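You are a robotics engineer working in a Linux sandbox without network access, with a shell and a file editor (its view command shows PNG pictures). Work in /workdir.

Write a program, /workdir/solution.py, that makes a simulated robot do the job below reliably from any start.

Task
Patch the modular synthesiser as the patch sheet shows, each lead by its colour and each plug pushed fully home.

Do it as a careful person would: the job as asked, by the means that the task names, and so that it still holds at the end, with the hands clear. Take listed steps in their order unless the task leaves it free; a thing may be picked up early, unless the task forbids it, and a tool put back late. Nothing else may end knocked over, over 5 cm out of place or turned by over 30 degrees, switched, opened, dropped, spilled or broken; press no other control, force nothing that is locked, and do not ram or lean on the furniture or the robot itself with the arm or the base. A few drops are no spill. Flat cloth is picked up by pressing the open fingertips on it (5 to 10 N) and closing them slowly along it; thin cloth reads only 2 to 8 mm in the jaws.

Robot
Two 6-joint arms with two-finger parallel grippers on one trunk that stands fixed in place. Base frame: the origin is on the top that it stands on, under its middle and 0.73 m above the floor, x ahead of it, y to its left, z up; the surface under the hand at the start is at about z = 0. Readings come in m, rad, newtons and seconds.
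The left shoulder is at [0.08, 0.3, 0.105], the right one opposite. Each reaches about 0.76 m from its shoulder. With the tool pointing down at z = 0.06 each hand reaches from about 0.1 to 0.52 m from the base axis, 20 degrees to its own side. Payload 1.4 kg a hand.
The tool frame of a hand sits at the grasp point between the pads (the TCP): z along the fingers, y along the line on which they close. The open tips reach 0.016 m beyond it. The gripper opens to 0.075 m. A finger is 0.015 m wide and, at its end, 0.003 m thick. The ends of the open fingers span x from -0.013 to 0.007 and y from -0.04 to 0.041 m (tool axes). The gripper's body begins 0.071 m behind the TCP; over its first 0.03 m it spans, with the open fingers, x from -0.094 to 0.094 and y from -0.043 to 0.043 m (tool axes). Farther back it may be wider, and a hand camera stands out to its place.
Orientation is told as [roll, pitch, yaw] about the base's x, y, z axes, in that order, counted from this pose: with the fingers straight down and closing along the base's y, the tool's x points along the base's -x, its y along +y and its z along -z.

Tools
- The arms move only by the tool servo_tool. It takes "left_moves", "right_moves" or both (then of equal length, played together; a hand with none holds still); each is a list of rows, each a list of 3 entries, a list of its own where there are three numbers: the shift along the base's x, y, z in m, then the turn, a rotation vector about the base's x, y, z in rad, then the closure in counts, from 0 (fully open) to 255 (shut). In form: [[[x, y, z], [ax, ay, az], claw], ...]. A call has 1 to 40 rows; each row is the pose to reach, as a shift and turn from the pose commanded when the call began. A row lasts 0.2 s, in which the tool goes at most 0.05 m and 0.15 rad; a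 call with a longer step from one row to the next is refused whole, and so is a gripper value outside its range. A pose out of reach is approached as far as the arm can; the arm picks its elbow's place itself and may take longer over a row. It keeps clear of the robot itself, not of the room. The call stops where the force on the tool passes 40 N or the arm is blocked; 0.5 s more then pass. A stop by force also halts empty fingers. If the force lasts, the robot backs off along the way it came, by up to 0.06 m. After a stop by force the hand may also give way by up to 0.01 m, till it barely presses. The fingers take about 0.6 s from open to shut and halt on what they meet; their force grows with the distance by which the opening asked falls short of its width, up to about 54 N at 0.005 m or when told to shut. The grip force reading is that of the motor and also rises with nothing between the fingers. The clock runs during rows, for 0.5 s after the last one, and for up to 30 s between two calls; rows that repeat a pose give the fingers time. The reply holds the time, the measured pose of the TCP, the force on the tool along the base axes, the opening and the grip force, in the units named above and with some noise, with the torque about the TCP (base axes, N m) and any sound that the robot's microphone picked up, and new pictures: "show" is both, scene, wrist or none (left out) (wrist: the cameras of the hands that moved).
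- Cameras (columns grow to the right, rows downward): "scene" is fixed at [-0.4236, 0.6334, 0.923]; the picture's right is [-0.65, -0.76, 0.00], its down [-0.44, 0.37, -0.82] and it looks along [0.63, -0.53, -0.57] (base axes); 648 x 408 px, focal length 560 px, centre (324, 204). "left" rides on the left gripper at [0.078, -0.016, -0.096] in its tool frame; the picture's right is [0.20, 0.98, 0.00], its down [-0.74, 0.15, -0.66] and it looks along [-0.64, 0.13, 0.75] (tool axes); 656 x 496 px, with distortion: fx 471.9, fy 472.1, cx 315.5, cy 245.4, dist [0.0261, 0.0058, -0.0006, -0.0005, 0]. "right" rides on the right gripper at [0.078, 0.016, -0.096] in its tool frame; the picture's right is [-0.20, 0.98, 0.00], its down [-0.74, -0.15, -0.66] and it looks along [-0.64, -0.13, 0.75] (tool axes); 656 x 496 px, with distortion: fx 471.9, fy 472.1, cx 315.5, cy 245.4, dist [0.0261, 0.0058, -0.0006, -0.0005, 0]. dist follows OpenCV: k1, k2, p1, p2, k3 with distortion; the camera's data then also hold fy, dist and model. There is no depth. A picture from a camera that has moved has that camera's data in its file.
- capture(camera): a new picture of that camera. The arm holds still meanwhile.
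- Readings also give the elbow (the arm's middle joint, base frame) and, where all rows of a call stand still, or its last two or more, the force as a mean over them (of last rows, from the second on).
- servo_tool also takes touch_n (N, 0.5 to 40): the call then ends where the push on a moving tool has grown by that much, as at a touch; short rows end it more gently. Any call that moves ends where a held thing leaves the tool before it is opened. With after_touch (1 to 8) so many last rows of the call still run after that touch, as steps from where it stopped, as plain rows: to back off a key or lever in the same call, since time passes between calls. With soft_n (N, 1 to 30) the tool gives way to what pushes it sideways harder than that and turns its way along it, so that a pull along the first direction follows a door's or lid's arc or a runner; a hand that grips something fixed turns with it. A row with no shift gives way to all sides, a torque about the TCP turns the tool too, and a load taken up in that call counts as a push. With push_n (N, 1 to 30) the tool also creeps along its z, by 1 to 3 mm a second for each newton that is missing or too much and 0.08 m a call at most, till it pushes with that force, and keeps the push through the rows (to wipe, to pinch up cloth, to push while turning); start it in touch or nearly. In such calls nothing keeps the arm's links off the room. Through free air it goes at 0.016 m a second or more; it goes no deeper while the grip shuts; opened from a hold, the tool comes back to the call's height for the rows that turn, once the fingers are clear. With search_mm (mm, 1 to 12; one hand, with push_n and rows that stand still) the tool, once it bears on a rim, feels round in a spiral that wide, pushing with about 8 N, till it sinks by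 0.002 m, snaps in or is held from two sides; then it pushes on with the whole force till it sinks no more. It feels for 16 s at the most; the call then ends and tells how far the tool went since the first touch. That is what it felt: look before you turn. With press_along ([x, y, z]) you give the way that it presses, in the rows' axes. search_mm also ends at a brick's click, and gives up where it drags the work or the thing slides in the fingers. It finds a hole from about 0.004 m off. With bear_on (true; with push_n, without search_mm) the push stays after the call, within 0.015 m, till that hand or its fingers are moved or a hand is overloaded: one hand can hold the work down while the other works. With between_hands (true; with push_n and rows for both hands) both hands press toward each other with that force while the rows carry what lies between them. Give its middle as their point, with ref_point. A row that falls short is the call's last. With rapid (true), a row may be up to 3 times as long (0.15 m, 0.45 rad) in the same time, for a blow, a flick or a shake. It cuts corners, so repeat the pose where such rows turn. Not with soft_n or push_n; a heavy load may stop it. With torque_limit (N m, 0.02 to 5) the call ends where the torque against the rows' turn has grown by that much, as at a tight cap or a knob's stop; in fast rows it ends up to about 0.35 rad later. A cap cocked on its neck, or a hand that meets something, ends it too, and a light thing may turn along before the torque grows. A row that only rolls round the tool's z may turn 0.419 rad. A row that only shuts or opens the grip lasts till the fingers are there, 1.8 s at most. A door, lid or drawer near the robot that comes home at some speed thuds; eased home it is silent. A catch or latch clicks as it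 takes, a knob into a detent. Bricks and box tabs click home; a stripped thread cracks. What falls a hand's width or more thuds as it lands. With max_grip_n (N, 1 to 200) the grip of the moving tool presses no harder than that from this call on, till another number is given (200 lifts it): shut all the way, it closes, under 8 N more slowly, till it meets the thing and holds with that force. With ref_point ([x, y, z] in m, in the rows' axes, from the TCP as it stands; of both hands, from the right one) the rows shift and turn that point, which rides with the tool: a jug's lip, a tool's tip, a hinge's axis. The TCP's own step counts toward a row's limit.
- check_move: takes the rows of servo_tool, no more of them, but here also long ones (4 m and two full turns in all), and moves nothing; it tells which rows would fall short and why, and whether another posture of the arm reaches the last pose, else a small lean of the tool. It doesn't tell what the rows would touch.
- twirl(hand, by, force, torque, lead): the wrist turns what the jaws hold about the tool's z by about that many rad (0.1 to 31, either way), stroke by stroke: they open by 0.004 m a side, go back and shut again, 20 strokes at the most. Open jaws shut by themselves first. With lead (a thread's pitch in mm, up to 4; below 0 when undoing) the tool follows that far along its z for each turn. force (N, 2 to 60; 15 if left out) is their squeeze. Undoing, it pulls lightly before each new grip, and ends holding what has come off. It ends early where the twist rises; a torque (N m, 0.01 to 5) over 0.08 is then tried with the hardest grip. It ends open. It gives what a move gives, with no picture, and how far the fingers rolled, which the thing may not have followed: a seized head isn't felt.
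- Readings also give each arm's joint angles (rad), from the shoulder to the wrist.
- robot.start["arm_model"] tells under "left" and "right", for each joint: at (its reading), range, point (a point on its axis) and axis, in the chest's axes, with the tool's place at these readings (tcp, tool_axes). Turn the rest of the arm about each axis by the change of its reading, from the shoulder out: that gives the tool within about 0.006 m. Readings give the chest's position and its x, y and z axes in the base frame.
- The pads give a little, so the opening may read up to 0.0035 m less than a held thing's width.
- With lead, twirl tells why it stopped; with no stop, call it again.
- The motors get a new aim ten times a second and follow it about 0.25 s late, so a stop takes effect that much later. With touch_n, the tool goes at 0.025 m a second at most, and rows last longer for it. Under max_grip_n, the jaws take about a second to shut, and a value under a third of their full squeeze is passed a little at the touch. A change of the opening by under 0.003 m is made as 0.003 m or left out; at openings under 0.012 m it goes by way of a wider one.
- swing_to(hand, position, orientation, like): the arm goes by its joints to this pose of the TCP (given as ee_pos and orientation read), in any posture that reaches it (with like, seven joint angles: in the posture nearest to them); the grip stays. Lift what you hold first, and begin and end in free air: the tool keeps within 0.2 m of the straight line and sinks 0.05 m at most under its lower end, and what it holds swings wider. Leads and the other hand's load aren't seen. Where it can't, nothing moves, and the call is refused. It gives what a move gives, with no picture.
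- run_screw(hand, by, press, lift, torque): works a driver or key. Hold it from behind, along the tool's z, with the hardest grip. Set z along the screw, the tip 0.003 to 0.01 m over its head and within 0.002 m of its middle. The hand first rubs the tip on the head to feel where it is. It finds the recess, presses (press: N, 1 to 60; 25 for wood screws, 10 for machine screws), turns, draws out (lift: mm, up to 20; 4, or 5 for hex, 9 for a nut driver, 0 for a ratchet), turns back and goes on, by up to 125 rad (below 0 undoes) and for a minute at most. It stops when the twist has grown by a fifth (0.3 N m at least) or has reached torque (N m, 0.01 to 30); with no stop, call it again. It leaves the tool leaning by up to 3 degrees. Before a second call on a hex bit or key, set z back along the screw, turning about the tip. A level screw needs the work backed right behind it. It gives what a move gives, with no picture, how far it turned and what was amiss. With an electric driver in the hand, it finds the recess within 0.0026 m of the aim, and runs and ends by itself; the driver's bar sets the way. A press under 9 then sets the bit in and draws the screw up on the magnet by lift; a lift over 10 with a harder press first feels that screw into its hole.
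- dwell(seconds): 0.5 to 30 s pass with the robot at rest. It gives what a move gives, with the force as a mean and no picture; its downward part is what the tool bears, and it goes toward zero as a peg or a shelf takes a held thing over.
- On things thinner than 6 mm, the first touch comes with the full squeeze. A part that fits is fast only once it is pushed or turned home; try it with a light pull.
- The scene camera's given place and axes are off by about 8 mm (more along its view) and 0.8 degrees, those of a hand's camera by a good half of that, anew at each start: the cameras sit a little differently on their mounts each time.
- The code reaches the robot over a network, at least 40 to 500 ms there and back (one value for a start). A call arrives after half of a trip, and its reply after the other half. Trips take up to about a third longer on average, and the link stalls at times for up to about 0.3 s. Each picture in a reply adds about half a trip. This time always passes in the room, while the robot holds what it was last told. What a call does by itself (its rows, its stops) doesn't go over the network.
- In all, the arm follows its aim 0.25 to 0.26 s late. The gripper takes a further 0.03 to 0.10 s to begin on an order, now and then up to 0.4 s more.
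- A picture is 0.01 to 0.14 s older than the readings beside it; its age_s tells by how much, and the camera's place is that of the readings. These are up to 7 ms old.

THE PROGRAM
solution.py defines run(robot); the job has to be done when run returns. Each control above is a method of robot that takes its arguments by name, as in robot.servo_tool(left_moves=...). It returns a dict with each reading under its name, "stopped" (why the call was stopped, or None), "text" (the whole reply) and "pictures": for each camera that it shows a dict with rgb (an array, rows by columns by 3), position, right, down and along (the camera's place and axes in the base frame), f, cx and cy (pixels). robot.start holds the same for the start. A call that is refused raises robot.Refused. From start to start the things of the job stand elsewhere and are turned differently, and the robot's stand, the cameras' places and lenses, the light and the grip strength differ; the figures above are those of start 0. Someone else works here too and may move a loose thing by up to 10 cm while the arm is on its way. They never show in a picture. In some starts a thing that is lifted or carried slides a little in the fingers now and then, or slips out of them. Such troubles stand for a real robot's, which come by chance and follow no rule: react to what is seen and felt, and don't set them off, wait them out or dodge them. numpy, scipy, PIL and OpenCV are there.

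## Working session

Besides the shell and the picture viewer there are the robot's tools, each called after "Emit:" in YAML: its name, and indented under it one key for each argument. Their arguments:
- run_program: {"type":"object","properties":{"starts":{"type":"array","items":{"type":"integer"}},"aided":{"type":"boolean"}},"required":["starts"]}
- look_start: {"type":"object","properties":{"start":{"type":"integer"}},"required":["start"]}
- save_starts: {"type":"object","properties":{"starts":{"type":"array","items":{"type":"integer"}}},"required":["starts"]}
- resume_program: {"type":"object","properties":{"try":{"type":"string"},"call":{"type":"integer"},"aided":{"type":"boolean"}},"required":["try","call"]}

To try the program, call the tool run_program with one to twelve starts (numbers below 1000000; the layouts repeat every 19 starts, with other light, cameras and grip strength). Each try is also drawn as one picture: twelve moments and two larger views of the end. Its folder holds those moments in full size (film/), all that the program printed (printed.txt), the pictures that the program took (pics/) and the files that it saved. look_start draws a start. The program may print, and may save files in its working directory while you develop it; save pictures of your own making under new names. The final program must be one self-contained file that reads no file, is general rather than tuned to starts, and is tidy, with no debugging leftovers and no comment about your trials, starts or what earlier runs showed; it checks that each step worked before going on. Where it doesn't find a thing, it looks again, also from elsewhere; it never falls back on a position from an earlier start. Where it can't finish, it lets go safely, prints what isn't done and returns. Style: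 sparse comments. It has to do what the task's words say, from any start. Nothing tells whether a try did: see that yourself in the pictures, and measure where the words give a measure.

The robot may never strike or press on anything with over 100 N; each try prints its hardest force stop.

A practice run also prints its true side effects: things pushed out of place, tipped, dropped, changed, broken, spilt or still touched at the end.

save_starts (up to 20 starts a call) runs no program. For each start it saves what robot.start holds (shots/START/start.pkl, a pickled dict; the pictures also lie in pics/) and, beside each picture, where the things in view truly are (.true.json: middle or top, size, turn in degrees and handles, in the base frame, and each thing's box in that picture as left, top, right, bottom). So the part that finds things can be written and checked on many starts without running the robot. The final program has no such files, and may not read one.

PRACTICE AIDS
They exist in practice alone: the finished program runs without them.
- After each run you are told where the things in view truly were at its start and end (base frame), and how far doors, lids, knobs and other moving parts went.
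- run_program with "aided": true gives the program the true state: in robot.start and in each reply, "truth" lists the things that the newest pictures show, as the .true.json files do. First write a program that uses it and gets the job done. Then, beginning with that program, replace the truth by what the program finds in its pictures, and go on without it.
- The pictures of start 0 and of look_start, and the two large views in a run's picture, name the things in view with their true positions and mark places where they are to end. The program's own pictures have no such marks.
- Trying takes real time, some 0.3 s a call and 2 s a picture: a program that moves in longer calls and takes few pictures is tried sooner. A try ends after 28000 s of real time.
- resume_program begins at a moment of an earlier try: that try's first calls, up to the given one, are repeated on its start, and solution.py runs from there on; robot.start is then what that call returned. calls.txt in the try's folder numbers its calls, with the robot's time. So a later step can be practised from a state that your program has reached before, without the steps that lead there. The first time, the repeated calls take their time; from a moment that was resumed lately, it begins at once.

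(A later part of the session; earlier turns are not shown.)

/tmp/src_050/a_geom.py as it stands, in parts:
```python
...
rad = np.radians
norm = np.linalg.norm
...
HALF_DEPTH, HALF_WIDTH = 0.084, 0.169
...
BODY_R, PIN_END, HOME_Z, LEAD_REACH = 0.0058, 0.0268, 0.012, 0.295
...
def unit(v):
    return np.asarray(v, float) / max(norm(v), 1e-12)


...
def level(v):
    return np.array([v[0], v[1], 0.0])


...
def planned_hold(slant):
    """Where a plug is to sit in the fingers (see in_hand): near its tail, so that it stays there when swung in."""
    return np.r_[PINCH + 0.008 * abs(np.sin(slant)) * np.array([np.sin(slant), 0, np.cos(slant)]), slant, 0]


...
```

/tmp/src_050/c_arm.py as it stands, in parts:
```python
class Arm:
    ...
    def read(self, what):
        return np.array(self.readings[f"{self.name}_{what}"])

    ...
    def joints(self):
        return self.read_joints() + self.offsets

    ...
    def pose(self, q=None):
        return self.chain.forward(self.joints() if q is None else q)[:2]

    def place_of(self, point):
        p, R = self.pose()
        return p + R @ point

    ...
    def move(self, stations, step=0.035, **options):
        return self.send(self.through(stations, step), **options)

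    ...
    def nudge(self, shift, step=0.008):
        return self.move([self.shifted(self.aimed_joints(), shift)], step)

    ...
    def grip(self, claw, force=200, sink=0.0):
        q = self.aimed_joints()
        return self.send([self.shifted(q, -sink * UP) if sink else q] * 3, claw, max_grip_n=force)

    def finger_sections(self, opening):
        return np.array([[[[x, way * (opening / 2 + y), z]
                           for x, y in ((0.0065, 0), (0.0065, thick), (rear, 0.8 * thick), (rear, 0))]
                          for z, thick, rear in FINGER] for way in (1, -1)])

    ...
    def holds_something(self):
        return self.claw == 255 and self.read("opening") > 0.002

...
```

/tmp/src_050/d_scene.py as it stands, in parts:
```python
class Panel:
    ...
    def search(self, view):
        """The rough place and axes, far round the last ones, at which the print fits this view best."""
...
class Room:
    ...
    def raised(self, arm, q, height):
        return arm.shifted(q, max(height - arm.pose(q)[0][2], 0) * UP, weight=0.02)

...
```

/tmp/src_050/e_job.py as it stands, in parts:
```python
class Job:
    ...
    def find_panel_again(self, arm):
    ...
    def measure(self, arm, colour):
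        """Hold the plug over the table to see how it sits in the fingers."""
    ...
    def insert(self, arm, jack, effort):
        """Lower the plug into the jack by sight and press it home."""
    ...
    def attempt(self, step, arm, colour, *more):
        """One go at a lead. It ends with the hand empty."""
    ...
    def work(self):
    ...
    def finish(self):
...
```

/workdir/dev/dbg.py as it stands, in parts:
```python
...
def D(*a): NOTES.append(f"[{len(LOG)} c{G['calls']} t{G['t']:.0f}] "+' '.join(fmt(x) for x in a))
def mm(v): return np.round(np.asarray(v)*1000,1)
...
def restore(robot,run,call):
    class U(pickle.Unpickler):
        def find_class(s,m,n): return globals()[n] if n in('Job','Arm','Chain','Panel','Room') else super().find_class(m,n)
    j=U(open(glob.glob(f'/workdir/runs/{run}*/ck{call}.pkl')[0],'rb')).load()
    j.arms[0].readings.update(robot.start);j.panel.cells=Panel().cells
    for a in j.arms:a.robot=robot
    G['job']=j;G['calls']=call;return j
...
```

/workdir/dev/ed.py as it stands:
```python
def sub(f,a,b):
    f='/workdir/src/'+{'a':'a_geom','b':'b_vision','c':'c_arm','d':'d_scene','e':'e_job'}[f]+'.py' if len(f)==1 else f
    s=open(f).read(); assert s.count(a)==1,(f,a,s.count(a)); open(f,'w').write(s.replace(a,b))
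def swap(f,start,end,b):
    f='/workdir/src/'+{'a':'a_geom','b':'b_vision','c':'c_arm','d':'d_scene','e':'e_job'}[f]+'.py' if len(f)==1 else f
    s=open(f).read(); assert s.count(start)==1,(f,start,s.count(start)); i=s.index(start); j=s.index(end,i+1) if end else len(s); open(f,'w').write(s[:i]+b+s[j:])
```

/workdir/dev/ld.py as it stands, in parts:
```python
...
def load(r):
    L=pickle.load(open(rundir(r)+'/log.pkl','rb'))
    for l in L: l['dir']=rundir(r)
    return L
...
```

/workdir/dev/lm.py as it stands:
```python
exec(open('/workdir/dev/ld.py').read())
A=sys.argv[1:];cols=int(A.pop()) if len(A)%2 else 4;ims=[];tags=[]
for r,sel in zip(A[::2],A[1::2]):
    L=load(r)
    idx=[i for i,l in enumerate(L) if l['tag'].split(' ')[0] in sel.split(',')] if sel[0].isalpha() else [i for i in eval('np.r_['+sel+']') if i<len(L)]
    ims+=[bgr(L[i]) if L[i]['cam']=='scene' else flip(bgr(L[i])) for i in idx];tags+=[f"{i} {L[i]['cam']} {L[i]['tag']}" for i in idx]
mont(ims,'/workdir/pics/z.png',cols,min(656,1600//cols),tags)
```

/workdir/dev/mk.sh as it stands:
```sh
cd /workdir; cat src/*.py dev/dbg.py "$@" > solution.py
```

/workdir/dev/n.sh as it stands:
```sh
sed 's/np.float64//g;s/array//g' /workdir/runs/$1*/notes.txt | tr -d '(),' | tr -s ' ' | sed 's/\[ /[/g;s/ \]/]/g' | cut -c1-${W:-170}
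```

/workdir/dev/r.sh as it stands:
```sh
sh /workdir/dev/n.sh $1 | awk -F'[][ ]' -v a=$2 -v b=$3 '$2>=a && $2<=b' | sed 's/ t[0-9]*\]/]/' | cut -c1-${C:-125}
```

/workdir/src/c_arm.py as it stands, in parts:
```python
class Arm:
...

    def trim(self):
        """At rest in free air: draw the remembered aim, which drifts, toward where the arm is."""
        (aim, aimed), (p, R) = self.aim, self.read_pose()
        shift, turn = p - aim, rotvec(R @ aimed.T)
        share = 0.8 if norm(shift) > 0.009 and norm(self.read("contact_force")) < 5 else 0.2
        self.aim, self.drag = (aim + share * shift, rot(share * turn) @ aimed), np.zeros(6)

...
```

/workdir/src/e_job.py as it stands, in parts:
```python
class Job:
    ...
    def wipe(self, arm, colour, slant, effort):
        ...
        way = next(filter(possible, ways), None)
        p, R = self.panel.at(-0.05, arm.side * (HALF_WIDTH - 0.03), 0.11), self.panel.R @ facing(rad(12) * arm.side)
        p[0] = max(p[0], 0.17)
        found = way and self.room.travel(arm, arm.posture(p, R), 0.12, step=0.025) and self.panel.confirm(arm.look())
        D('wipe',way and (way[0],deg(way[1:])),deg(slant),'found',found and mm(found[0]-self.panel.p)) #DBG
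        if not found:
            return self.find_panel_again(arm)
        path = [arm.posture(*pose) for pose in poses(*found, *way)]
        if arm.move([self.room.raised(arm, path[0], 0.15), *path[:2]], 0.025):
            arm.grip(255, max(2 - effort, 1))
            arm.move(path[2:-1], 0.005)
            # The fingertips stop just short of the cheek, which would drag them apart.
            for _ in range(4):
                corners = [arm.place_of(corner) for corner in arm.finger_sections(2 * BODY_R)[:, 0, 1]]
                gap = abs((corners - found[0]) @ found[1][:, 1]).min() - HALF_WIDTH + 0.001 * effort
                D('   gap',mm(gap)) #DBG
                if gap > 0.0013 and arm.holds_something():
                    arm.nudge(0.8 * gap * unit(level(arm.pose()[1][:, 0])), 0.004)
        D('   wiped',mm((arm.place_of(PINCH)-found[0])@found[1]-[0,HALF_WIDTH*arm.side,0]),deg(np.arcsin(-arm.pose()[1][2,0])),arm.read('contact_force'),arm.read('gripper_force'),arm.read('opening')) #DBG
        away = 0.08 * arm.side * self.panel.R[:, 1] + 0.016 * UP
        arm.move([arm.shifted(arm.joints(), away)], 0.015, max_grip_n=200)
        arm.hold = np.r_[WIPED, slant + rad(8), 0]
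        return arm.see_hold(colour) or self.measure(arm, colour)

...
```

Emit:
run_program:
  starts: [315,361,355,343,331,319,326,345]

```text
start 315: the program ran to its end; ended at 1116 s after 666 calls; force stops 1, the hardest at 40 N; side effects: none; picture: runs/055_start315/film.png
truly, at the start (base frame, m): red patch lead middle [0.419, 0.455, 0.004]; red patch plug middle [0.402, 0.353, 0.007], turned -177.0 degrees; red patch plug middle [0.439, 0.356, 0.006], turned 180.0 degrees; yellow patch lead middle [0.485, -0.376, 0.003]; yellow patch plug middle [0.503, -0.275, 0.006], turned 158.0 degrees; yellow patch plug middle [0.542, -0.291, 0.006], turned 158.0 degrees; blue patch lead middle [0.413, -0.375, 0.003]; blue patch plug middle [0.415, -0.272, 0.006], turned 167.0 degrees; blue patch plug middle [0.456, -0.282, 0.006], turned 167.0 degrees; green patch lead middle [0.368, 0.392, 0.005]; green patch plug middle [0.322, 0.299, 0.006], turned 166.0 degrees; green patch plug middle [0.363, 0.291, 0.006], turned 164.0 degrees; orange patch lead middle [0.332, -0.356, 0.003]; orange patch plug middle [0.32, -0.254, 0.006], turned 175.0 degrees; orange patch plug middle [0.362, -0.258, 0.006], turned 175.0 degrees; purple patch lead middle [0.486, 0.395, 0.003]
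truly, at the end (base frame, m): red patch lead middle [0.295, 0.124, 0.096]; red patch plug middle [0.259, 0.059, 0.063], turned 44.0 degrees; red patch plug middle [0.259, 0.163, 0.063], turned 110.0 degrees; yellow patch lead middle [0.292, 0.064, 0.097]; yellow patch plug middle [0.222, 0.111, 0.063], turned -113.0 degrees; yellow patch plug middle [0.259, 0.007, 0.063], turned -27.0 degrees; blue patch lead middle [0.278, 0.017, 0.119]; blue patch plug middle [0.222, 0.007, 0.063], turned -80.0 degrees; blue patch plug middle [0.258, -0.045, 0.063], turned -127.0 degrees; green patch lead middle [0.233, -0.017, 0.078]; green patch plug middle [0.221, -0.097, 0.063], turned 32.0 degrees; green patch plug middle [0.222, 0.059, 0.063], turned 21.0 degrees; orange patch lead middle [0.232, -0.1, 0.078]; orange patch plug middle [0.185, -0.045, 0.063], turned -120.0 degrees; orange patch plug middle [0.258, -0.097, 0.063], turned -44.0 degrees; purple patch lead middle [0.24, 0.025, 0.111]
12 seated; 2 fails

start 361: the program ran to its end; ended at 1410 s after 735 calls; force stops 1, the hardest at 40 N; side effects: none; picture: runs/055_start361/film.png
truly, at the start (base frame, m): red patch lead middle [0.497, 0.305, 0.003]; red patch plug middle [0.519, 0.205, 0.006], turned -158.0 degrees; red patch plug middle [0.551, 0.219, 0.006], turned -158.0 degrees; yellow patch lead middle [0.601, -0.458, 0.004]; yellow patch plug middle [0.603, -0.36, 0.006], turned 163.0 degrees; yellow patch plug middle [0.644, -0.361, 0.006], turned 167.0 degrees; blue patch lead middle [0.55, -0.437, 0.004]; blue patch plug middle [0.518, -0.339, 0.006], turned -174.0 degrees; blue patch plug middle [0.56, -0.336, 0.006], turned -173.0 degrees; green patch lead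 middle [0.446, 0.31, 0.004]; green patch plug middle [0.427, 0.21, 0.006], turned 178.0 degrees; green patch plug middle [0.45, 0.211, 0.006], turned 173.0 degrees; orange patch lead middle [0.48, -0.47, 0.003]; orange patch plug middle [0.428, -0.382, 0.006], turned -161.0 degrees; orange patch plug middle [0.468, -0.368, 0.006], turned -161.0 degrees; purple patch lead middle [0.634, 0.3, 0.003]
truly, at the end (base frame, m): red patch lead middle [0.376, -0.016, 0.098]; red patch plug middle [0.347, -0.037, 0.063], turned 82.0 degrees; red patch plug middle [0.339, 0.066, 0.063], turned 124.0 degrees; yellow patch lead middle [0.34, -0.068, 0.097]; yellow patch plug middle [0.351, -0.089, 0.063], turned 105.0 degrees; yellow patch plug middle [0.306, 0.012, 0.063], turned 146.0 degrees; blue patch lead middle [0.356, -0.134, 0.112]; blue patch plug middle [0.354, -0.141, 0.063], turned -81.0 degrees; blue patch plug middle [0.313, -0.092, 0.063], turned -107.0 degrees; green patch lead middle [0.347, -0.111, 0.089]; green patch plug middle [0.31, -0.04, 0.063], turned -73.0 degrees; green patch plug middle [0.321, -0.195, 0.063], turned 106.0 degrees; orange patch lead middle [0.341, -0.134, 0.142]; orange patch plug middle [0.358, -0.193, 0.063], turned 8.0 degrees; orange patch plug middle [0.28, -0.146, 0.063], turned -132.0 degrees; purple patch lead middle [0.274, -0.092, 0.102]
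truly, parts that move: seventh cooler louvre turns from 0 (shut) to 35 (open) degrees: 0 at the start, 0 to 0 on the way, 0 at the end
12 seated; 0 fails

start 355: the program ran to its end; ended at 1419 s after 772 calls; force stops 0; side effects: none; picture: runs/055_start355/film.png
truly, at the start (base frame, m): red patch lead middle [0.481, 0.282, 0.003]; red patch plug middle [0.467, 0.181, 0.006], turned -176.0 degrees; red patch plug middle [0.509, 0.184, 0.006], turned -176.0 degrees; yellow patch lead middle [0.581, -0.475, 0.003]; blue patch lead middle [0.495, -0.448, 0.003]; blue patch plug middle [0.464, -0.35, 0.006], turned -174.0 degrees; green patch lead middle [0.403, 0.314, 0.003]; green patch plug middle [0.381, 0.214, 0.006], turned 179.0 degrees; green patch plug middle [0.423, 0.214, 0.006], turned 179.0 degrees; orange patch lead middle [0.383, -0.444, 0.003]; orange patch plug middle [0.371, -0.342, 0.006], turned 175.0 degrees; orange patch plug middle [0.413, -0.346, 0.006], turned 175.0 degrees; purple patch lead middle [0.595, 0.336, 0.003]; purple patch plug middle [0.539, 0.251, 0.006], turned 159.0 degrees; purple patch plug middle [0.578, 0.236, 0.006], turned 159.0 degrees; patch sheet middle [0.484, -0.082, 0.133], turned -87.0 degrees
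truly, at the end (base frame, m): red patch lead middle [0.329, -0.05, 0.094]; red patch plug middle [0.304, -0.077, 0.063], turned 78.0 degrees; red patch plug middle [0.278, 0.024, 0.063], turned 139.0 degrees; yellow patch lead middle [0.268, -0.117, 0.082]; yellow patch plug middle [0.318, -0.127, 0.063], turned -170.0 degrees; yellow patch plug middle [0.255, -0.036, 0.063], turned -39.0 degrees; blue patch lead middle [0.35, -0.137, 0.1]; blue patch plug middle [0.282, -0.136, 0.063], turned -159.0 degrees; green patch lead middle [0.319, -0.149, 0.086]; green patch plug middle [0.268, -0.086, 0.063], turned -52.0 degrees; green patch plug middle [0.308, -0.237, 0.063], turned 141.0 degrees; orange patch lead middle [0.34, -0.171, 0.106]; orange patch plug middle [0.344, -0.227, 0.063], turned 14.0 degrees; orange patch plug middle [0.259, -0.196, 0.064], turned -92.0 degrees; purple patch lead middle [0.294, -0.113, 0.108]; purple patch plug middle [0.22, -0.045, 0.063], turned 131.0 degrees
truly, parts that move: cooler swing button slides from 0 (shut) to 1 (open) mm: -0 at the start, -0 to -0 on the way, -0 at the end; cooler cool button slides from 0 (shut) to 1 (open) mm: -0 at the start, -0 to -0 on the way, -0 at the end; cooler speed button slides from 0 (shut) to 1 (open) mm: -0 at the start, -0 to -0 on the way, -0 at the end; cooler power button slides from 0 (shut) to 1 (open) mm: -0 at the start, -0 to -0 on the way, -0 at the end; seventh cooler louvre turns from 0 (shut) to 35 (open) degrees: 0 at the start, 0 to 0 on the way, 0 at the end; sixth cooler louvre turns from 0 (shut) to 35 (open) degrees: 0 at the start, 0 to 0 on the way, 0 at the end; fifth cooler louvre turns from 0 (shut) to 35 (open) degrees: 0 at the start, 0 to 0 on the way, 0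 at the end
12 seated; 3 fails

start 343: the program ran to its end; ended at 1210 s after 635 calls; force stops 0; side effects: none; picture: runs/055_start343/film.png
truly, at the start (base frame, m): red patch lead middle [0.497, 0.434, 0.003]; red patch plug middle [0.48, 0.333, 0.006], turned -178.0 degrees; red patch plug middle [0.522, 0.334, 0.006], turned -178.0 degrees; yellow patch lead middle [0.597, -0.288, 0.003]; yellow patch plug middle [0.566, -0.191, 0.006], turned -174.0 degrees; yellow patch plug middle [0.608, -0.187, 0.006], turned -174.0 degrees; blue patch lead middle [0.523, -0.294, 0.003]; blue patch plug middle [0.479, -0.201, 0.006], turned -166.0 degrees; blue patch plug middle [0.52, -0.191, 0.006], turned -166.0 degrees; green patch lead middle [0.362, 0.477, 0.003]; green patch plug middle [0.377, 0.376, 0.006], turned -160.0 degrees; green patch plug middle [0.416, 0.39, 0.006], turned -160.0 degrees; orange patch lead middle [0.428, -0.337, 0.003]; orange patch plug middle [0.385, -0.244, 0.006], turned -167.0 degrees; orange patch plug middle [0.426, -0.235, 0.006], turned -167.0 degrees; purple patch lead middle [0.596, 0.453, 0.003]
truly, at the end (base frame, m): red patch lead middle [0.308, 0.16, 0.092]; red patch plug middle [0.268, 0.127, 0.063], turned 88.0 degrees; red patch plug middle [0.268, 0.231, 0.063], turned 110.0 degrees; yellow patch lead middle [0.299, 0.13, 0.09]; yellow patch plug middle [0.231, 0.179, 0.063], turned -126.0 degrees; yellow patch plug middle [0.269, 0.075, 0.063], turned -64.0 degrees; blue patch lead middle [0.233, 0.002, 0.087]; blue patch plug middle [0.232, 0.075, 0.063], turned -163.0 degrees; green patch lead middle [0.272, 0.039, 0.081]; green patch plug middle [0.231, 0.127, 0.063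], turned -57.0 degrees; green patch plug middle [0.232, -0.029, 0.063], turned 51.0 degrees; orange patch lead middle [0.239, -0.004, 0.158]; orange patch plug middle [0.195, 0.022, 0.063], turned -122.0 degrees; purple patch lead middle [0.25, 0.106, 0.114]; purple patch plug middle [0.194, 0.178, 0.063], turned 127.0 degrees; modular synthesiser middle [0.246, 0.101, 0.037], turned -90.0 degrees
truly, parts that move: cooler swing button slides from 0 (shut) to 1 (open) mm: -0 at the start, -0 to -0 on the way, -0 at the end; cooler cool button slides from 0 (shut) to 1 (open) mm: -0 at the start, -0 to -0 on the way, -0 at the end; cooler speed button slides from 0 (shut) to 1 (open) mm: -0 at the start, -0 to -0 on the way, -0 at the end
12 seated; 0 fails

start 331: the program ran to its end; ended at 1290 s after 747 calls; force stops 1, the hardest at 40 N; side effects: none; picture: runs/055_start331/film.png
truly, at the start (base frame, m): red patch lead middle [0.584, 0.445, 0.005]; red patch plug middle [0.565, 0.344, 0.006], turned 179.0 degrees; red patch plug middle [0.608, 0.345, 0.006], turned -177.0 degrees; yellow patch lead middle [0.703, -0.379, 0.003]; yellow patch plug middle [0.665, -0.283, 0.006], turned -170.0 degrees; yellow patch plug middle [0.707, -0.276, 0.006], turned -170.0 degrees; blue patch lead middle [0.587, -0.363, 0.003]; blue patch plug middle [0.583, -0.261, 0.006], turned 171.0 degrees; blue patch plug middle [0.625, -0.267, 0.006], turned 171.0 degrees; green patch lead middle [0.548, 0.423, 0.003]; green patch plug middle [0.483, 0.343, 0.006], turned 153.0 degrees; green patch plug middle [0.521, 0.324, 0.006], turned 152.0 degrees; orange patch lead middle [0.473, -0.345, 0.003]; orange patch plug middle [0.489, -0.244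, 0.006], turned 159.0 degrees; orange patch plug middle [0.528, -0.258, 0.006], turned 159.0 degrees; purple patch lead middle [0.66, 0.441, 0.003]
truly, at the end (base frame, m): red patch lead middle [0.417, 0.074, 0.093]; red patch plug middle [0.382, 0.057, 0.063], turned 92.0 degrees; red patch plug middle [0.395, 0.16, 0.063], turned 101.0 degrees; yellow patch lead middle [0.409, 0.046, 0.094]; yellow patch plug middle [0.352, 0.113, 0.063], turned 178.0 degrees; yellow patch plug middle [0.376, 0.005, 0.063], turned -68.0 degrees; blue patch lead middle [0.395, 0.01, 0.124]; blue patch plug middle [0.339, 0.009, 0.063], turned -92.0 degrees; blue patch plug middle [0.37, -0.046, 0.063], turned -131.0 degrees; green patch lead middle [0.369, -0.011, 0.103]; green patch plug middle [0.327, -0.094, 0.063], turned 91.0 degrees; green patch plug middle [0.346, 0.061, 0.063], turned 132.0 degrees; orange patch lead middle [0.34, -0.098, 0.077]; orange patch plug middle [0.296, -0.038, 0.063], turned -111.0 degrees; orange patch plug middle [0.363, -0.098, 0.063], turned -57.0 degrees; purple patch lead middle [0.36, 0.035, 0.122]
12 seated; 4 fails

start 319: the program ran to its end; ended at 1198 s after 694 calls; force stops 2, the hardest at 40 N; side effects: none; picture: runs/055_start319/film.png
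truly, at the start (base frame, m): red patch lead middle [0.455, 0.444, 0.004]; red patch plug middle [0.452, 0.347, 0.006], turned -12.0 degrees; red patch plug middle [0.472, 0.348, 0.008], turned 19.0 degrees; yellow patch lead middle [0.532, -0.352, 0.003]; yellow patch plug middle [0.495, -0.256, 0.006], turned -170.0 degrees; yellow patch plug middle [0.536, -0.249, 0.006], turned -170.0 degrees; blue patch lead middle [0.422, -0.342, 0.003]; blue patch plug middle [0.407, -0.241, 0.006], turned 177.0 degrees; blue patch plug middle [0.448, -0.243, 0.006], turned 177.0 degrees; green patch lead middle [0.355, 0.423, 0.003]; green patch plug middle [0.328, 0.325, 0.006], turned 176.0 degrees; green patch plug middle [0.368, 0.321, 0.006], turned 179.0 degrees; orange patch lead middle [0.331, -0.382, 0.003]; orange patch plug middle [0.32, -0.28, 0.006], turned 173.0 degrees; orange patch plug middle [0.361, -0.285, 0.006], turned 175.0 degrees; purple patch lead middle [0.539, 0.398, 0.003]
truly, at the end (base frame, m): red patch lead middle [0.273, 0.058, 0.095]; red patch plug middle [0.258, 0.144, 0.063], turned -76.0 degrees; red patch plug middle [0.247, 0.041, 0.063], turned -108.0 degrees; yellow patch lead middle [0.267, 0.019, 0.086]; yellow patch plug middle [0.215, 0.097, 0.063], turned -138.0 degrees; yellow patch plug middle [0.241, -0.01, 0.063], turned -97.0 degrees; blue patch lead middle [0.262, -0.004, 0.125]; blue patch plug middle [0.205, -0.007, 0.063], turned -54.0 degrees; blue patch plug middle [0.236, -0.062, 0.063], turned -122.0 degrees; green patch lead middle [0.24, -0.032, 0.092]; green patch plug middle [0.21, 0.045, 0.063], turned 35.0 degrees; green patch plug middle [0.194, -0.11, 0.063], turned 117.0 degrees; orange patch lead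 middle [0.235, -0.051, 0.114]; orange patch plug middle [0.231, -0.114, 0.063], turned -9.0 degrees; orange patch plug middle [0.162, -0.054, 0.063], turned -129.0 degrees; purple patch lead middle [0.226, 0.016, 0.117]
truly, parts that move: cooler swing button slides from 0 (shut) to 1 (open) mm: -0 at the start, -0 to -0 on the way, -0 at the end; cooler cool button slides from 0 (shut) to 1 (open) mm: -0 at the start, -0 to -0 on the way, -0 at the end; cooler speed button slides from 0 (shut) to 1 (open) mm: -0 at the start, -0 to -0 on the way, -0 at the end
12 seated; 2 fails

start 326: the program ran to its end; ended at 1102 s after 616 calls; force stops 0; side effects: none; picture: runs/055_start326/film.png
truly, at the start (base frame, m): red patch lead middle [0.449, 0.485, 0.003]; red patch plug middle [0.461, 0.383, 0.006], turned -162.0 degrees; red patch plug middle [0.501, 0.396, 0.006], turned -162.0 degrees; yellow patch lead middle [0.548, -0.285, 0.003]; yellow patch plug middle [0.554, -0.182, 0.006], turned 166.0 degrees; yellow patch plug middle [0.593, -0.193, 0.006], turned 166.0 degrees; blue patch lead middle [0.517, -0.33, 0.005]; blue patch plug middle [0.468, -0.238, 0.006], turned -161.0 degrees; blue patch plug middle [0.513, -0.229, 0.006], turned -167.0 degrees; green patch lead middle [0.38, 0.448, 0.003]; green patch plug middle [0.37, 0.346, 0.006], turned -173.0 degrees; green patch plug middle [0.412, 0.351, 0.006], turned -173.0 degrees; orange patch lead middle [0.377, -0.319, 0.003]; orange patch plug middle [0.37, -0.217, 0.006], turned 172.0 degrees; orange patch plug middle [0.412, -0.223, 0.006], turned 172.0 degrees; purple patch lead middle [0.561, 0.444, 0.003]
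truly, at the end (base frame, m): red patch lead middle [0.345, 0.115, 0.092]; red patch plug middle [0.303, 0.09, 0.063], turned 74.0 degrees; red patch plug middle [0.313, 0.193, 0.063], turned 127.0 degrees; yellow patch lead middle [0.334, 0.088, 0.089]; yellow patch plug middle [0.271, 0.145, 0.063], turned -157.0 degrees; yellow patch plug middle [0.298, 0.038, 0.063], turned -63.0 degrees; blue patch lead middle [0.319, 0.043, 0.122]; blue patch plug middle [0.261, 0.041, 0.063], turned -81.0 degrees; blue patch plug middle [0.293, -0.014, 0.063], turned -128.0 degrees; green patch lead middle [0.302, 0.025, 0.095]; green patch plug middle [0.252, -0.062, 0.063], turned 115.0 degrees; green patch plug middle [0.266, 0.093, 0.063], turned 107.0 degrees; orange patch lead middle [0.279, -0.013, 0.149]; orange patch plug middle [0.289, -0.065, 0.063], turned -9.0 degrees; orange patch plug middle [0.22, -0.007, 0.063], turned -150.0 degrees; purple patch lead middle [0.274, 0.07, 0.131]
truly, parts that move: cooler swing button slides from 0 (shut) to 1 (open) mm: -0 at the start, -0 to -0 on the way, -0 at the end
12 seated; 1 fails

start 345: the program ran to its end; ended at 1137 s after 661 calls; force stops 0; side effects: none; picture: runs/055_start345/film.png
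truly, at the start (base frame, m): red patch lead middle [0.449, 0.485, 0.003]; red patch plug middle [0.461, 0.383, 0.006], turned -162.0 degrees; red patch plug middle [0.501, 0.396, 0.006], turned -162.0 degrees; yellow patch lead middle [0.548, -0.285, 0.003]; blue patch lead middle [0.517, -0.33, 0.005]; blue patch plug middle [0.468, -0.238, 0.006], turned -161.0 degrees; blue patch plug middle [0.513, -0.229, 0.006], turned -167.0 degrees; green patch lead middle [0.38, 0.448, 0.003]; green patch plug middle [0.37, 0.346, 0.006], turned -173.0 degrees; green patch plug middle [0.412, 0.351, 0.006], turned -173.0 degrees; orange patch lead middle [0.377, -0.319, 0.003]; orange patch plug middle [0.37, -0.217, 0.006], turned 172.0 degrees; orange patch plug middle [0.412, -0.223, 0.006], turned 172.0 degrees; purple patch lead middle [0.561, 0.444, 0.003]; purple patch plug middle [0.538, 0.345, 0.006], turned 179.0 degrees; purple patch plug middle [0.58, 0.344, 0.006], turned 179.0 degrees
truly, at the end (base frame, m): red patch lead middle [0.346, 0.116, 0.094]; red patch plug middle [0.303, 0.09, 0.063], turned 76.0 degrees; red patch plug middle [0.313, 0.193, 0.063], turned 127.0 degrees; yellow patch lead middle [0.333, 0.089, 0.093]; yellow patch plug middle [0.271, 0.145, 0.063], turned -117.0 degrees; yellow patch plug middle [0.299, 0.038, 0.063], turned -59.0 degrees; blue patch lead middle [0.32, 0.045, 0.123]; blue patch plug middle [0.262, 0.042, 0.063], turned -62.0 degrees; blue patch plug middle [0.294, -0.013, 0.063], turned -128.0 degrees; green patch lead middle [0.226, 0.033, 0.094]; green patch plug middle [0.253, -0.062, 0.063], turned 69.0 degrees; green patch plug middle [0.267, 0.093, 0.063], turned -116.0 degrees; orange patch lead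 middle [0.267, -0.029, 0.159]; orange patch plug middle [0.289, -0.065, 0.063], turned 10.0 degrees; orange patch plug middle [0.22, -0.007, 0.063], turned -130.0 degrees; purple patch lead middle [0.285, 0.07, 0.122]
12 seated; 1 fails
```

```bash
cd /workdir && F=1 python3 dev/s.py 055 | grep "FAIL\|==" | sed 's/gap //g' | cut -c1-200; grep -n "panel \[\|refind" runs/055_start355/notes.txt | cut -c1-110; cat > dev/t82.py <<'E'
import re,sys,glob,pickle,numpy as np
np.set_printoptions(precision=1,suppress=True)
for f in sorted(sum((glob.glob(f'/workdir/runs/{p}*/notes.txt') for p in sys.argv[1:]),[])):
    N=open(f).read().split('\n');M=None
    for i,n in enumerate(N):
        if '40 N' in n and 'stopped' in n:
            M=M or pickle.load(open(f.replace('notes.txt','mov.pkl'),'rb'))
            c=int(re.search(r' c(\d+) ',n)[1]);k=[j for j,m in enumerate(M) if m['call']>=c][0];m=M[k]
            print(f.split('/')[-2],n.split(']')[0],m['arm'],m['by'],m['by2'],'row',re.search(r'row (\d+)',n)[1],'/',m['rows'],'F before',M[k-1]['F'],'after',m['F'],'|',N[i-1].split(']',1)[1][:40])
E
python3 dev/t82.py 036 037 040 041 050 055
```

```text
== 055_start315 12 seated; 2 fails
247 green p75 f H60/0 l g10.6 (5,17,63°) W <left the tool> RS (-14,2,29° s18) R1 FAIL
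314 green p95 f f H-90/8 H-90/9 H-90/10 l staged g10.6 laid R0 FAIL
== 055_start319 12 seated; 2 fails
63 red p29 f H84/2 l g0.0 R0 FAIL
546 purple p171 f f H84/3 l g10.5 (11,12,77° s29) too laid R1 FAIL
== 055_start326 12 seated; 1 fails
469 purple p142 f f H84/4 l g10.4 (11,13,83°) too laid R0 FAIL
== 055_start331 12 seated; 4 fails
48 red p22 f H76/2 H76/2 l staged g10.5 (9,17,79°) TRAVEL too laid R1 FAIL
382 green p110 f f f H-90/9 H84/5 H60/0 R2 FAIL
487 blue p142 f H60/2 l l l l l? <force on 40 N> RS deeper g0.0 R4 FAIL
514 blue p149 f H76/3 l g10.5 (11,15,65°) too laid R1 FAIL
== 055_start343 12 seated; 0 fails
== 055_start345 12 seated; 1 fails
520 purple p160 f f H84/4 H84/4 l g10.5 (10,13,82°) too laid R1 FAIL
== 055_start355 12 seated; 3 fails
240 yellow p81 f f H84/5 H92/6 H84/6 R3 FAIL
252 yellow p87 f H92/11 H92/9 l l l l l? g0.0 R0 FAIL
278 yellow p95 f H105/9 l l l l l? g10.4 laid R1 FAIL
== 055_start361 12 seated; 0 fails
15:[15 c32 t47] panel [ 239.6 -105.5   52. ] -3.9 [ 3.2  1.6 -1.4 -2.9  0.6 -3.7] [-2.7  0.9  0.1  3.   0.6 -1
137:[86 c252 t466] refind [ 2.8 -1.7 -0.3]
149:[94 c278 t515] refind [-0.1 -0.  -0.6]
161:[101 c305 t567] refind [-0.7 -0.8 -0.8]
419:[227 c728 t1337] refind [ 41.7 -11.5  -2.7]
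036_start68 [123 c398 t885 right creep pick row 6 / 6 F before [ 2.2 -5.1  3.3] after [-0.7  0.2  0.4] |  hover x cost 15 76 [ 0.21  0.5  -0.84] 
040_start69 [139 c438 t716 right press insert row 2 / 2 F before [-0.2 -2.6 19.6] after [-0.1  1.2  1.8] |     press 22 [-0.2 -2.6 19.6]
040_start71 [186 c583 t985 right press insert row 2 / 2 F before [ 1.1  0.  19.6] after [-1.7 -0.7  2.8] |     press 22 [ 1.1  0.  19.6]
040_start75 [326 c1063 t2046 right press insert row 2 / 2 F before [ 0.3 -0.6 24. ] after [0.3 1.7 5.7] |     press 27 [ 0.3 -0.6 24. ]
041_start100 [234 c755 t1686 left pick take_plug row 2 / 4 F before [-6.3 10.9 17.7] after [0.4 0.4 0.2] |     low None [-6.3 10.9 17.7]
041_start100 [344 c1067 t2522 left grip pick row 2 / 3 F before [-8.6  0.5 13.7] after [-1.1  1.3  0.5] |     deeper [-0.3  1.3  3.5]
041_start100 [475 c1516 t3370 left pick take_plug row 2 / 4 F before [-5.2 28.2 17.8] after [0.9 2.6 0.4] |     low None [-5.2 28.2 17.8]
041_start101 [132 c420 t730 right press insert row 4 / 4 F before [ 0.9  0.6 12.9] after [4.2 2.2 3.3] |     press 15 [ 0.9  0.6 12.9]
041_start105 [183 c583 t1032 left press insert row 2 / 2 F before [ 1.3  0.2 21.3] after [-0.6  0.8  2.7] |     press 22 [ 1.3  0.2 21.3]
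041_start95 [101 c327 t638 right press insert row 2 / 2 F before [-1.  -2.4 24.3] after [-1.5 -1.8  2.7] |     press 27 [-1.  -2.4 24.3]
041_start96 [132 c407 t761 right press insert row 2 / 2 F before [-0.9 -5.  19.8] after [-0.5  0.8  3.3] |     press 22 [-0.9 -5.  19.8]
041_start98 [56 c147 t227 left press insert row 2 / 2 F before [ 2.4 -0.5 21.7] after [-0.6  0.2  0.6] |     press 22 [ 2.4 -0.5 21.7]
050_start100 [33 c87 t152 left press insert row 2 / 2 F before [-0.6  0.9 18.6] after [ 0.8 -0.2  2.2] |     press 22 [-0.6  0.9 18.6]
050_start106 [119 c409 t717 right press insert row 2 / 2 F before [ 0.8 -1.4 23.2] after [-0.8 -2.   3.4] |     press 27 [ 0.8 -1.4 23.2]
050_start108 [79 c241 t427 left press insert row 4 / 5 F before [ 1. -2. 14.] after [ 0.2  1.4 -0.1] |     press 15 [ 1. -2. 14.]
050_start109 [206 c688 t1234 right press insert row 2 / 2 F before [ 0.1 -0.6 17.1] after [-2.5 -1.3  3.1] |     press 22 [ 0.1 -0.6 17.1]
050_start132 [338 c1044 t1863 left grip pick row 2 / 3 F before [-1.3 -0.5  5.4] after [-0.2  0.8  0.4] |     low (array([-5.2, -8.4, -1.1]), np.f
055_start315 [111 c389 t657 right press insert row 2 / 2 F before [-1.  -0.9 21.3] after [1.1 2.5 2. ] |     press 22 [-1.  -0.9 21.3]
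055_start319 [58 c163 t277 left press insert row 2 / 2 F before [ 0.6  2.2 24. ] after [0.9 0.1 2.5] |     press 27 [ 0.6  2.2 24. ]
055_start319 [134 c429 t743 right press insert row 1 / 5 F before [ 2.1 -0.4 28.7] after [-0.2 -1.8  1.8] |     press 31 [ 2.1 -0.4 28.7]
055_start331 [147 c507 t892 right grip pick row 2 / 3 F before [ 2.9 -1.4  8. ] after [2.1 0.1 0. ] |     low None [ 2.9 -1.4  8. ]
055_start361 [39 c102 t195 left press insert row 3 / 3 F before [ 0.2  0.  12.1] after [-0.4  0.   1.6] |     press 15 [ 0.2  0.  12.1]
```

```bash
cd /workdir && C=150 sh dev/r.sh 055_start355 210 232 | grep -v "gap"; python3 dev/lm.py 055_start355 221,222,223,224,225,226 3
```

```text
[210 c669] hold [4.3 -0.6 16.5] [61.4 -0.7] 32.1 [1. 1. 1. 0. 0.] 0.0104 
[211 c672] wipe 0.0 [5. 16.4] 26 found [-1. 0.8 -0.4]
[211 c677] wiped [0.5 -10.4 -2.1] 5.3 [1.4 -3.9 1.3] 4.6 0.0116
[212 c679] hold [-1.9 -0.6 22.4] [24.4 0.1] 32 [1. 1. 1. 0. 0.] 0.0108 
[212 c681] insert orange 12 az -29.7 tip [9.2 -0.5 46.8]
[213 c682] off [-2.8 0.7 22.4] tilt 0.5 shift [0.1 -1. -0.1] [0.7 -2.5 -2.7] [0. 0. 0. 0. 0. 0.]
[214 c684] off [1.1 2.1 13.2] tilt 0.6 shift [0.6 -1.7 -0.3] [-0.9 0.3 1.6] [0. 0. 0. 0. 0. 0.]
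[215 c686] off [0.7 -1.3 9.5] tilt 0.4 shift [0.2 -2. -0.2] [-1.8 1.6 1.5] [0. 0. 0. 0. 0. 0.]
[216 c688] off [-0.4 -3.4 1.9] tilt 1 shift [-0.2 -1. 0.1] [0.2 0.1 1.1] [0.1 -0.1 -0.1 -0.1 -0. 0.1]
[217 c690] off [-0.8 -0.1 3.2] tilt 1.3 shift [0.2 -0.7 -0.] [0.3 -1.7 -1.7] [-0.1 -0.2 -0.1 -0.2 -0.1 -0.]
[217 c691] landed [0.7 -1.1 -2.8] [0.7 -0.4 3.]
[218 c693] off [0.5 -0.3 -3.8] DOWN tilt 1.7 shift [-0.8 -1. -0.3] [0.3 -1.8 0.2] [-0.1 -0.2 -0.1 -0.2 -0.1 -0.]
[218 c694] press 15 [1.3 1.4 9.8]
[218 c695] press 22 [-0.3 -0.8 16.6]
[218 c696] said ['heard: snap']
[218 c696] press 27 [0.9 -2.4 18.2]
[218 c699] OK real 3461 cpu 203.7
[218 c699] CHECKPOINT 699 orange
[219 c701] find orange [250. -344.5 0.] True [[207.4 -349.3 12.9] -124.5 0.0] []
[220 c703] hover x cost 1.614 76 [0.24 0.09 -0.97] skew -12 [-16.4 -244.8 -40.7] [-3. -1.2 -1.7] -125.5 0.0
[221 c705] hover x cost 1.916 76 [0.24 0.17 -0.96] skew -11.8 [-16.5 -245.4 -38.8] [-0.2 -0.6 2.] -127.3 0.0
[222 c709] low [2.1 -0.1 -1.9] 2.3 0.0 [0. 0.1 4.4]
[222 c710] staged [204.4 -349.2 10.] [-0.1 -0.5 3.8] 0.016
[222 c711] gripped p=[211.2 -345.5 22.4] z=[-0.3 -0.02 -0.95] F=[-0.9 0.1 3.4] open=0.0104 gf=58.2
[223 c713] hold [6.5 -0.7 17.7] [69.8 3.1] 32.8 [1. 1. 1. 0. 0.] 0.0104 
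[224 c715] wipe 0.045 [5. 20.] 26 found [-0.7 1. -0.1]
[224 c722] wiped [34.2 56.2 5.6] 14.1 [-1.6 -10.2 9.] 5.2 0.0116
[225 c724] hold [4.5 -1.2 1.9] [105.2 -1.8] 32.5 [1. 1. 1. 0. 0.] 0.0104 
[226 c726] wipe 0.045 [5. 20.] 26 found None
[227 c728] refind [41.7 -11.5 -2.7]
[228 c730] wipe 0.045 [5. 20.] 26 found [0.5 -2.2 -1.1]
[228 c736] wiped [47.1 -8.3 -2.5] 8.2 [3.4 -4.7 1.1] 4.9 0.0116
[229 c738] hold [-6.1 -0.3 14.5] [39.3 0.1] 31.2 [1. 1. 1. 0. 0.] 0.0108 
[229 c739] insert orange 13 az 70.1 tip [10.9 -0.3 35.2]
[230 c740] off [-0.9 -1.6 27.8] tilt 1.4 shift [0.1 0.5 -2.3] [1.9 -1.4 2.4] [0. 0. 0. 0. 0. 0.]
[231 c742] off [-0.6 1.6 11.2] tilt 0.5 shift [0.6 -0.4 -2.5] [0.7 0.1 2.] [0. 0. 0. 0. 0. 0.]
[232 c744] off [-1.1 1.2 2.2] tilt 0.3 shift [0.4 -1.2 -2.7] [0.2 0.2 1.] [-0. 0. -0.2 0. -0. -0.]
```

View /workdir/pics/z.png

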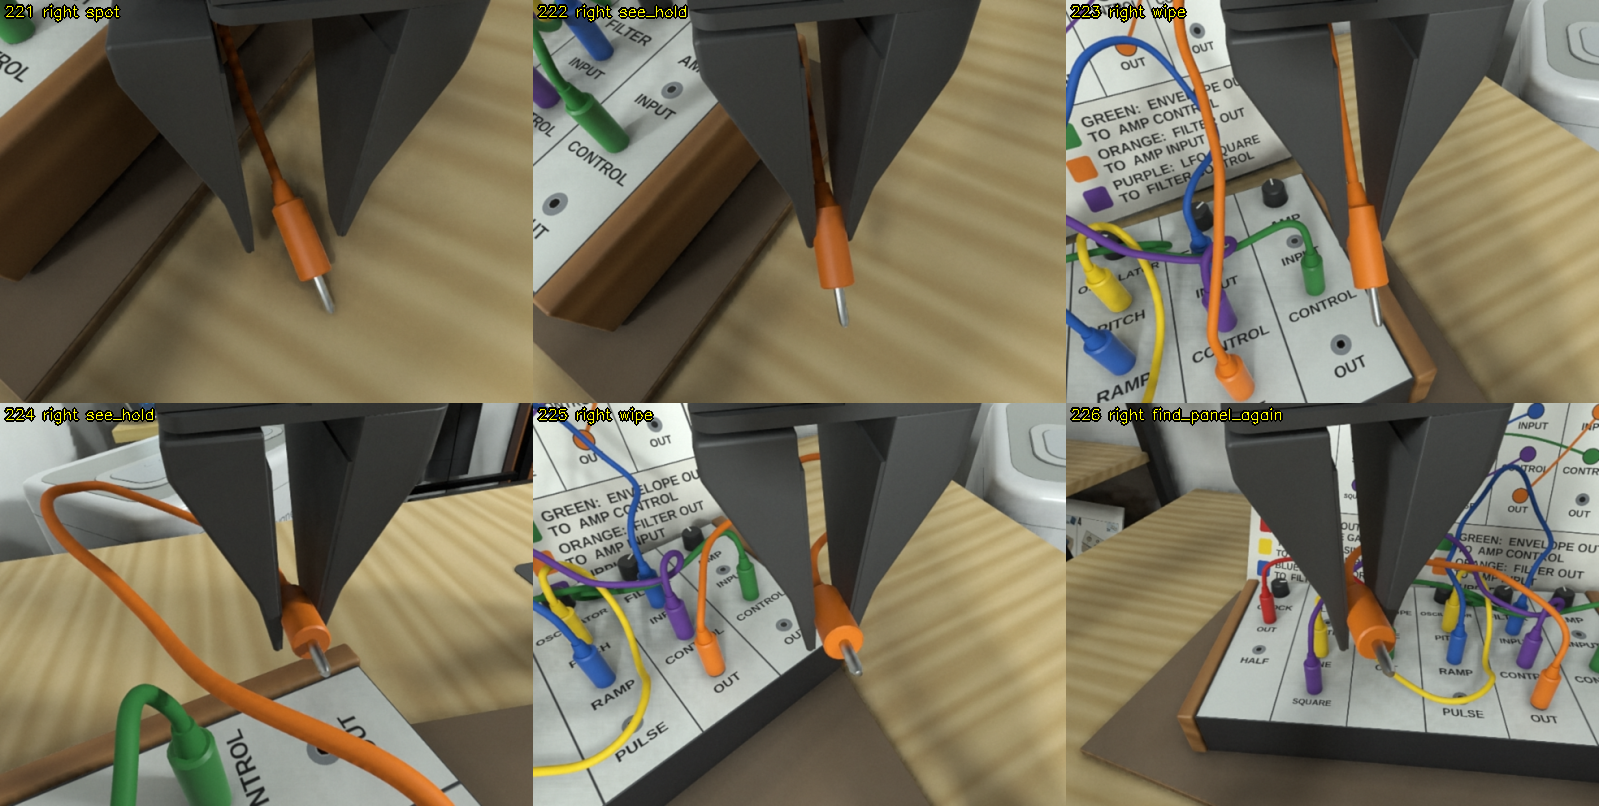

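```bash
cd /workdir && grep "^\[224 " runs/055_start355/notes.txt | cut -c1-150; grep -B7 -A1 "wiped" runs/050_start111/notes.txt | grep "^\[17[5-9] \|^\[180 " | cut -c1-150; python3 - <<'E'
import pickle,numpy as np
np.set_printoptions(precision=1,suppress=True)
for m in pickle.load(open('/workdir/runs/055_start355/mov.pkl','rb')):
    if 714<=m['call']<=724: print(m['call'],m['by'],m['rows'],m['F'],np.degrees(m['a']-m['q']))
E
cat runs/05[05]*/notes.txt | grep -A1 "\] wipe (" | grep " gap" | awk '{print int($NF/2)*2}' | sort -n | uniq -c | tr '\n' ';'
```

```text
[224 c715 t1307] wipe (0.045, array([ 5., 20.])) 26 found [-0.7  1.  -0.1]
[224 c718 t1316]    gap 43.8
[224 c719 t1319]    gap 42.2
[224 c720 t1322]    gap 34.8
[224 c721 t1324]    gap 15.5
[224 c722 t1325]    wiped [34.2 56.2  5.6] 14.1 [ -1.6 -10.2   9. ] 5.2 0.0116
[175 c569 t1008] wipe (0.045, array([20., 20.])) 26 found [-2.3  2.4 -3.1]
[175 c572 t1017]    gap 33.8
[175 c573 t1019]    gap 32.8
[175 c574 t1021]    gap 31.8
[175 c575 t1023]    gap 30.8
[175 c576 t1025]    wiped [47.8 28.  -2.5] 22.3 [ 4.3 24.9  5.8] 4.4 0.0115
[176 c578 t1028] hold [2.9 0.5 0.3] [114.3   0. ] 30.9 [1. 1. 1. 0. 0.] 0.0109 
[177 c580 t1033] wipe (0.0, array([20., 13.])) 26 found None
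[178 c582 t1036] refind [44.2 21.1 -0. ]
[179 c584 t1040] wipe (-0.045, array([ 5., 13.])) 26 found [-1.5  4.3 -5.5]
[179 c587 t1049]    gap 12.5
[179 c588 t1051]    gap 10.8
[179 c589 t1052]    gap 3.4
[179 c590 t1053]    gap -0.5
[179 c590 t1053]    wiped [-49.    7.   -3.1] 8.1 [-1.8  5.6  0.4] 4.4 0.0118
[180 c592 t1055] hold [-13.8   1.   12.6] [55.4 -0.4] 31.8 [1. 1. 1. 0. 0.] 0.0109 
714 travel 12 [ 1.4 -1.8 -0.4] [ 0.7 -0.3  0.2 -0.3  0.2  0.9]
716 wipe 16 [-3.  -2.8 18.9] [ 0.2  2.6  2.6 -6.9 -3.5  1.9]
717 grip 3 [-2.7 -2.9  9.7] [-0.1  1.7  1.2 -4.3 -3.5  1.4]
718 wipe 13 [-2.8 -7.1  3.4] [  0.9   0.6   0.8  -2.6 -12.1   1.3]
719 nudge 9 [ -1.6 -19.5   5.1] [  3.3   0.5   0.4  -3.5 -19.1   2.6]
720 nudge 9 [  0.  -24.    5.5] [  4.    1.1  -0.6  -5.8 -25.5   1.6]
721 nudge 8 [ -0.2 -22.2   7.2] [  3.6   1.3  -0.6  -9.2 -27.1   1.9]
722 nudge 4 [ -1.6 -10.2   9. ] [ 1.5  1.9  0.8 -5.8 -9.7  0.9]
723 wipe 9 [1.9 1.2 1.3] [-0.4  0.   0.1  0.5  0.6 -0.3]
      1 0;      5 2;     47 4;     46 6;     48 8;     30 10;     21 12;      6 14;      1 16;      1 32;      1 42;
```

```bash
cd /workdir && python3 - <<'E'
import pickle,glob,numpy as np,collections
np.set_printoptions(precision=1,suppress=True,linewidth=170)
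Z=[];N=[];H=collections.defaultdict(list)
for f in sorted(sum((glob.glob(f'/workdir/runs/{p}*/mov.pkl') for p in ('036','037','040','041','050','055')),[])):
    M=pickle.load(open(f,'rb'));name=f.split('/')[-2]
    for i,m in enumerate(M[:-1]):
        if m['by']=='wipe' and M[i+1]['by']=='grip' and M[i+1]['by2']=='wipe': Z.append((round(float(np.linalg.norm(m['F'])),1),name,m['call']))
        if m['by']=='nudge' and m['by2']=='wipe': N.append(np.linalg.norm(m['F'][:2]))
        if np.linalg.norm(m['F'][:2])>12 and name!='041_start100': H[m['by'],m['by2']].append(f"{name[4:]}:{m['call']}:{np.linalg.norm(m['F'][:2]):.0f}")
print(len(Z),sorted(Z)[-14:]);print(len(N),np.sort(N)[-20:])
for k,v in H.items(): print(k,' '.join(v).replace('start',''))
E
```

```text
697 [(5.2, '041_start102', 574), (5.4, '055_start326', 168), (5.5, '037_start57', 720), (5.5, '041_start101', 194), (6.4, '041_start100', 1100), (6.6, '040_start74', 554), (6.6, '041_start100', 1235), (7.2, '050_start108', 340), (8.3, '041_start99', 238), (8.4, '040_start70', 447), (8.8, '041_start113', 575), (13.8, '040_start74', 543), (14.4, '050_start111', 570), (19.3, '055_start355', 716)]
543 [ 6.7  6.8  6.9  6.9  7.   7.1  7.2  7.4  7.6  7.8  8.2  8.5 10.3 16.8 19.6 22.  22.2 24.  24.9 25.3]
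('creep', 'adjust') 67:588:14
('creep', 'pick') 68:410:12 132:1007:12
('nudge', 'pick') 104:450:12
('nudge', 'wipe') 111:573:17 111:574:22 111:575:25 111:576:25 355:719:20 355:720:24 355:721:22
('grip', 'let_go') 132:1159:12
('draw_out', 'insert') 355:156:14
```

```bash
cd /workdir && python3 - <<'E'
import sys;sys.path.insert(0,'dev')
from ed import *
swap('e','        if arm.move([self.room.raised(arm, path[0], 0.15), *path[:2]], 0.025):',"        D('   wiped'",'''        if not arm.move([self.room.raised(arm, path[0], 0.15), *path[:2]], 0.025) or arm.load() > 10:
            D('   blocked',arm.read('contact_force')) #DBG
            arm.move([self.room.raised(arm, arm.joints(), 0.17)], 0.015)
            return self.find_panel_again(arm) and self.measure(arm, colour)
        arm.grip(255, max(2 - effort, 1))
        arm.move(path[2:-1], 0.005)
        # The fingertips stop just short of the cheek, which would drag them apart.
        for _ in range(4):
            corners = [arm.place_of(corner) for corner in arm.finger_sections(2 * BODY_R)[:, 0, 1]]
            gap = abs((corners - found[0]) @ found[1][:, 1]).min() - HALF_WIDTH + 0.001 * effort
            D('   gap',mm(gap)) #DBG
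            if 0.0013 < gap < 0.02 and arm.load() < 9 and arm.holds_something():
                arm.nudge(0.8 * gap * unit(level(arm.pose()[1][:, 0])), 0.004)
''')
sub('c','''    def trim(self):
''','''    def load(self):
        return norm(self.read("contact_force"))

    def trim(self):
''')
sub('c','norm(shift) > 0.009 and norm(self.read("contact_force")) < 5','norm(shift) > 0.009 and self.load() < 5')
E
cat > dev/x43.py <<'E'
def main(robot):
    j=restore(robot,'055_start355',699);a=j.arms[1];G['colour']='orange'
    m=[m for m in pickle.load(open("/workdir/runs/055_start355/mov.pkl",'rb')) if m['call']==712][0]
    a.aim=a.pose(m['a']-a.offsets);a.claw=255;a.hold=planned_hold(rad(76))
    j.attempt(j.plug_in,a,'orange');j.work();j.finish()
    print('\n'.join(n[:110] for n in NOTES if ' off ' not in n))
E
sh dev/mk.sh dev/x43.py
```

```text
(no output)
```

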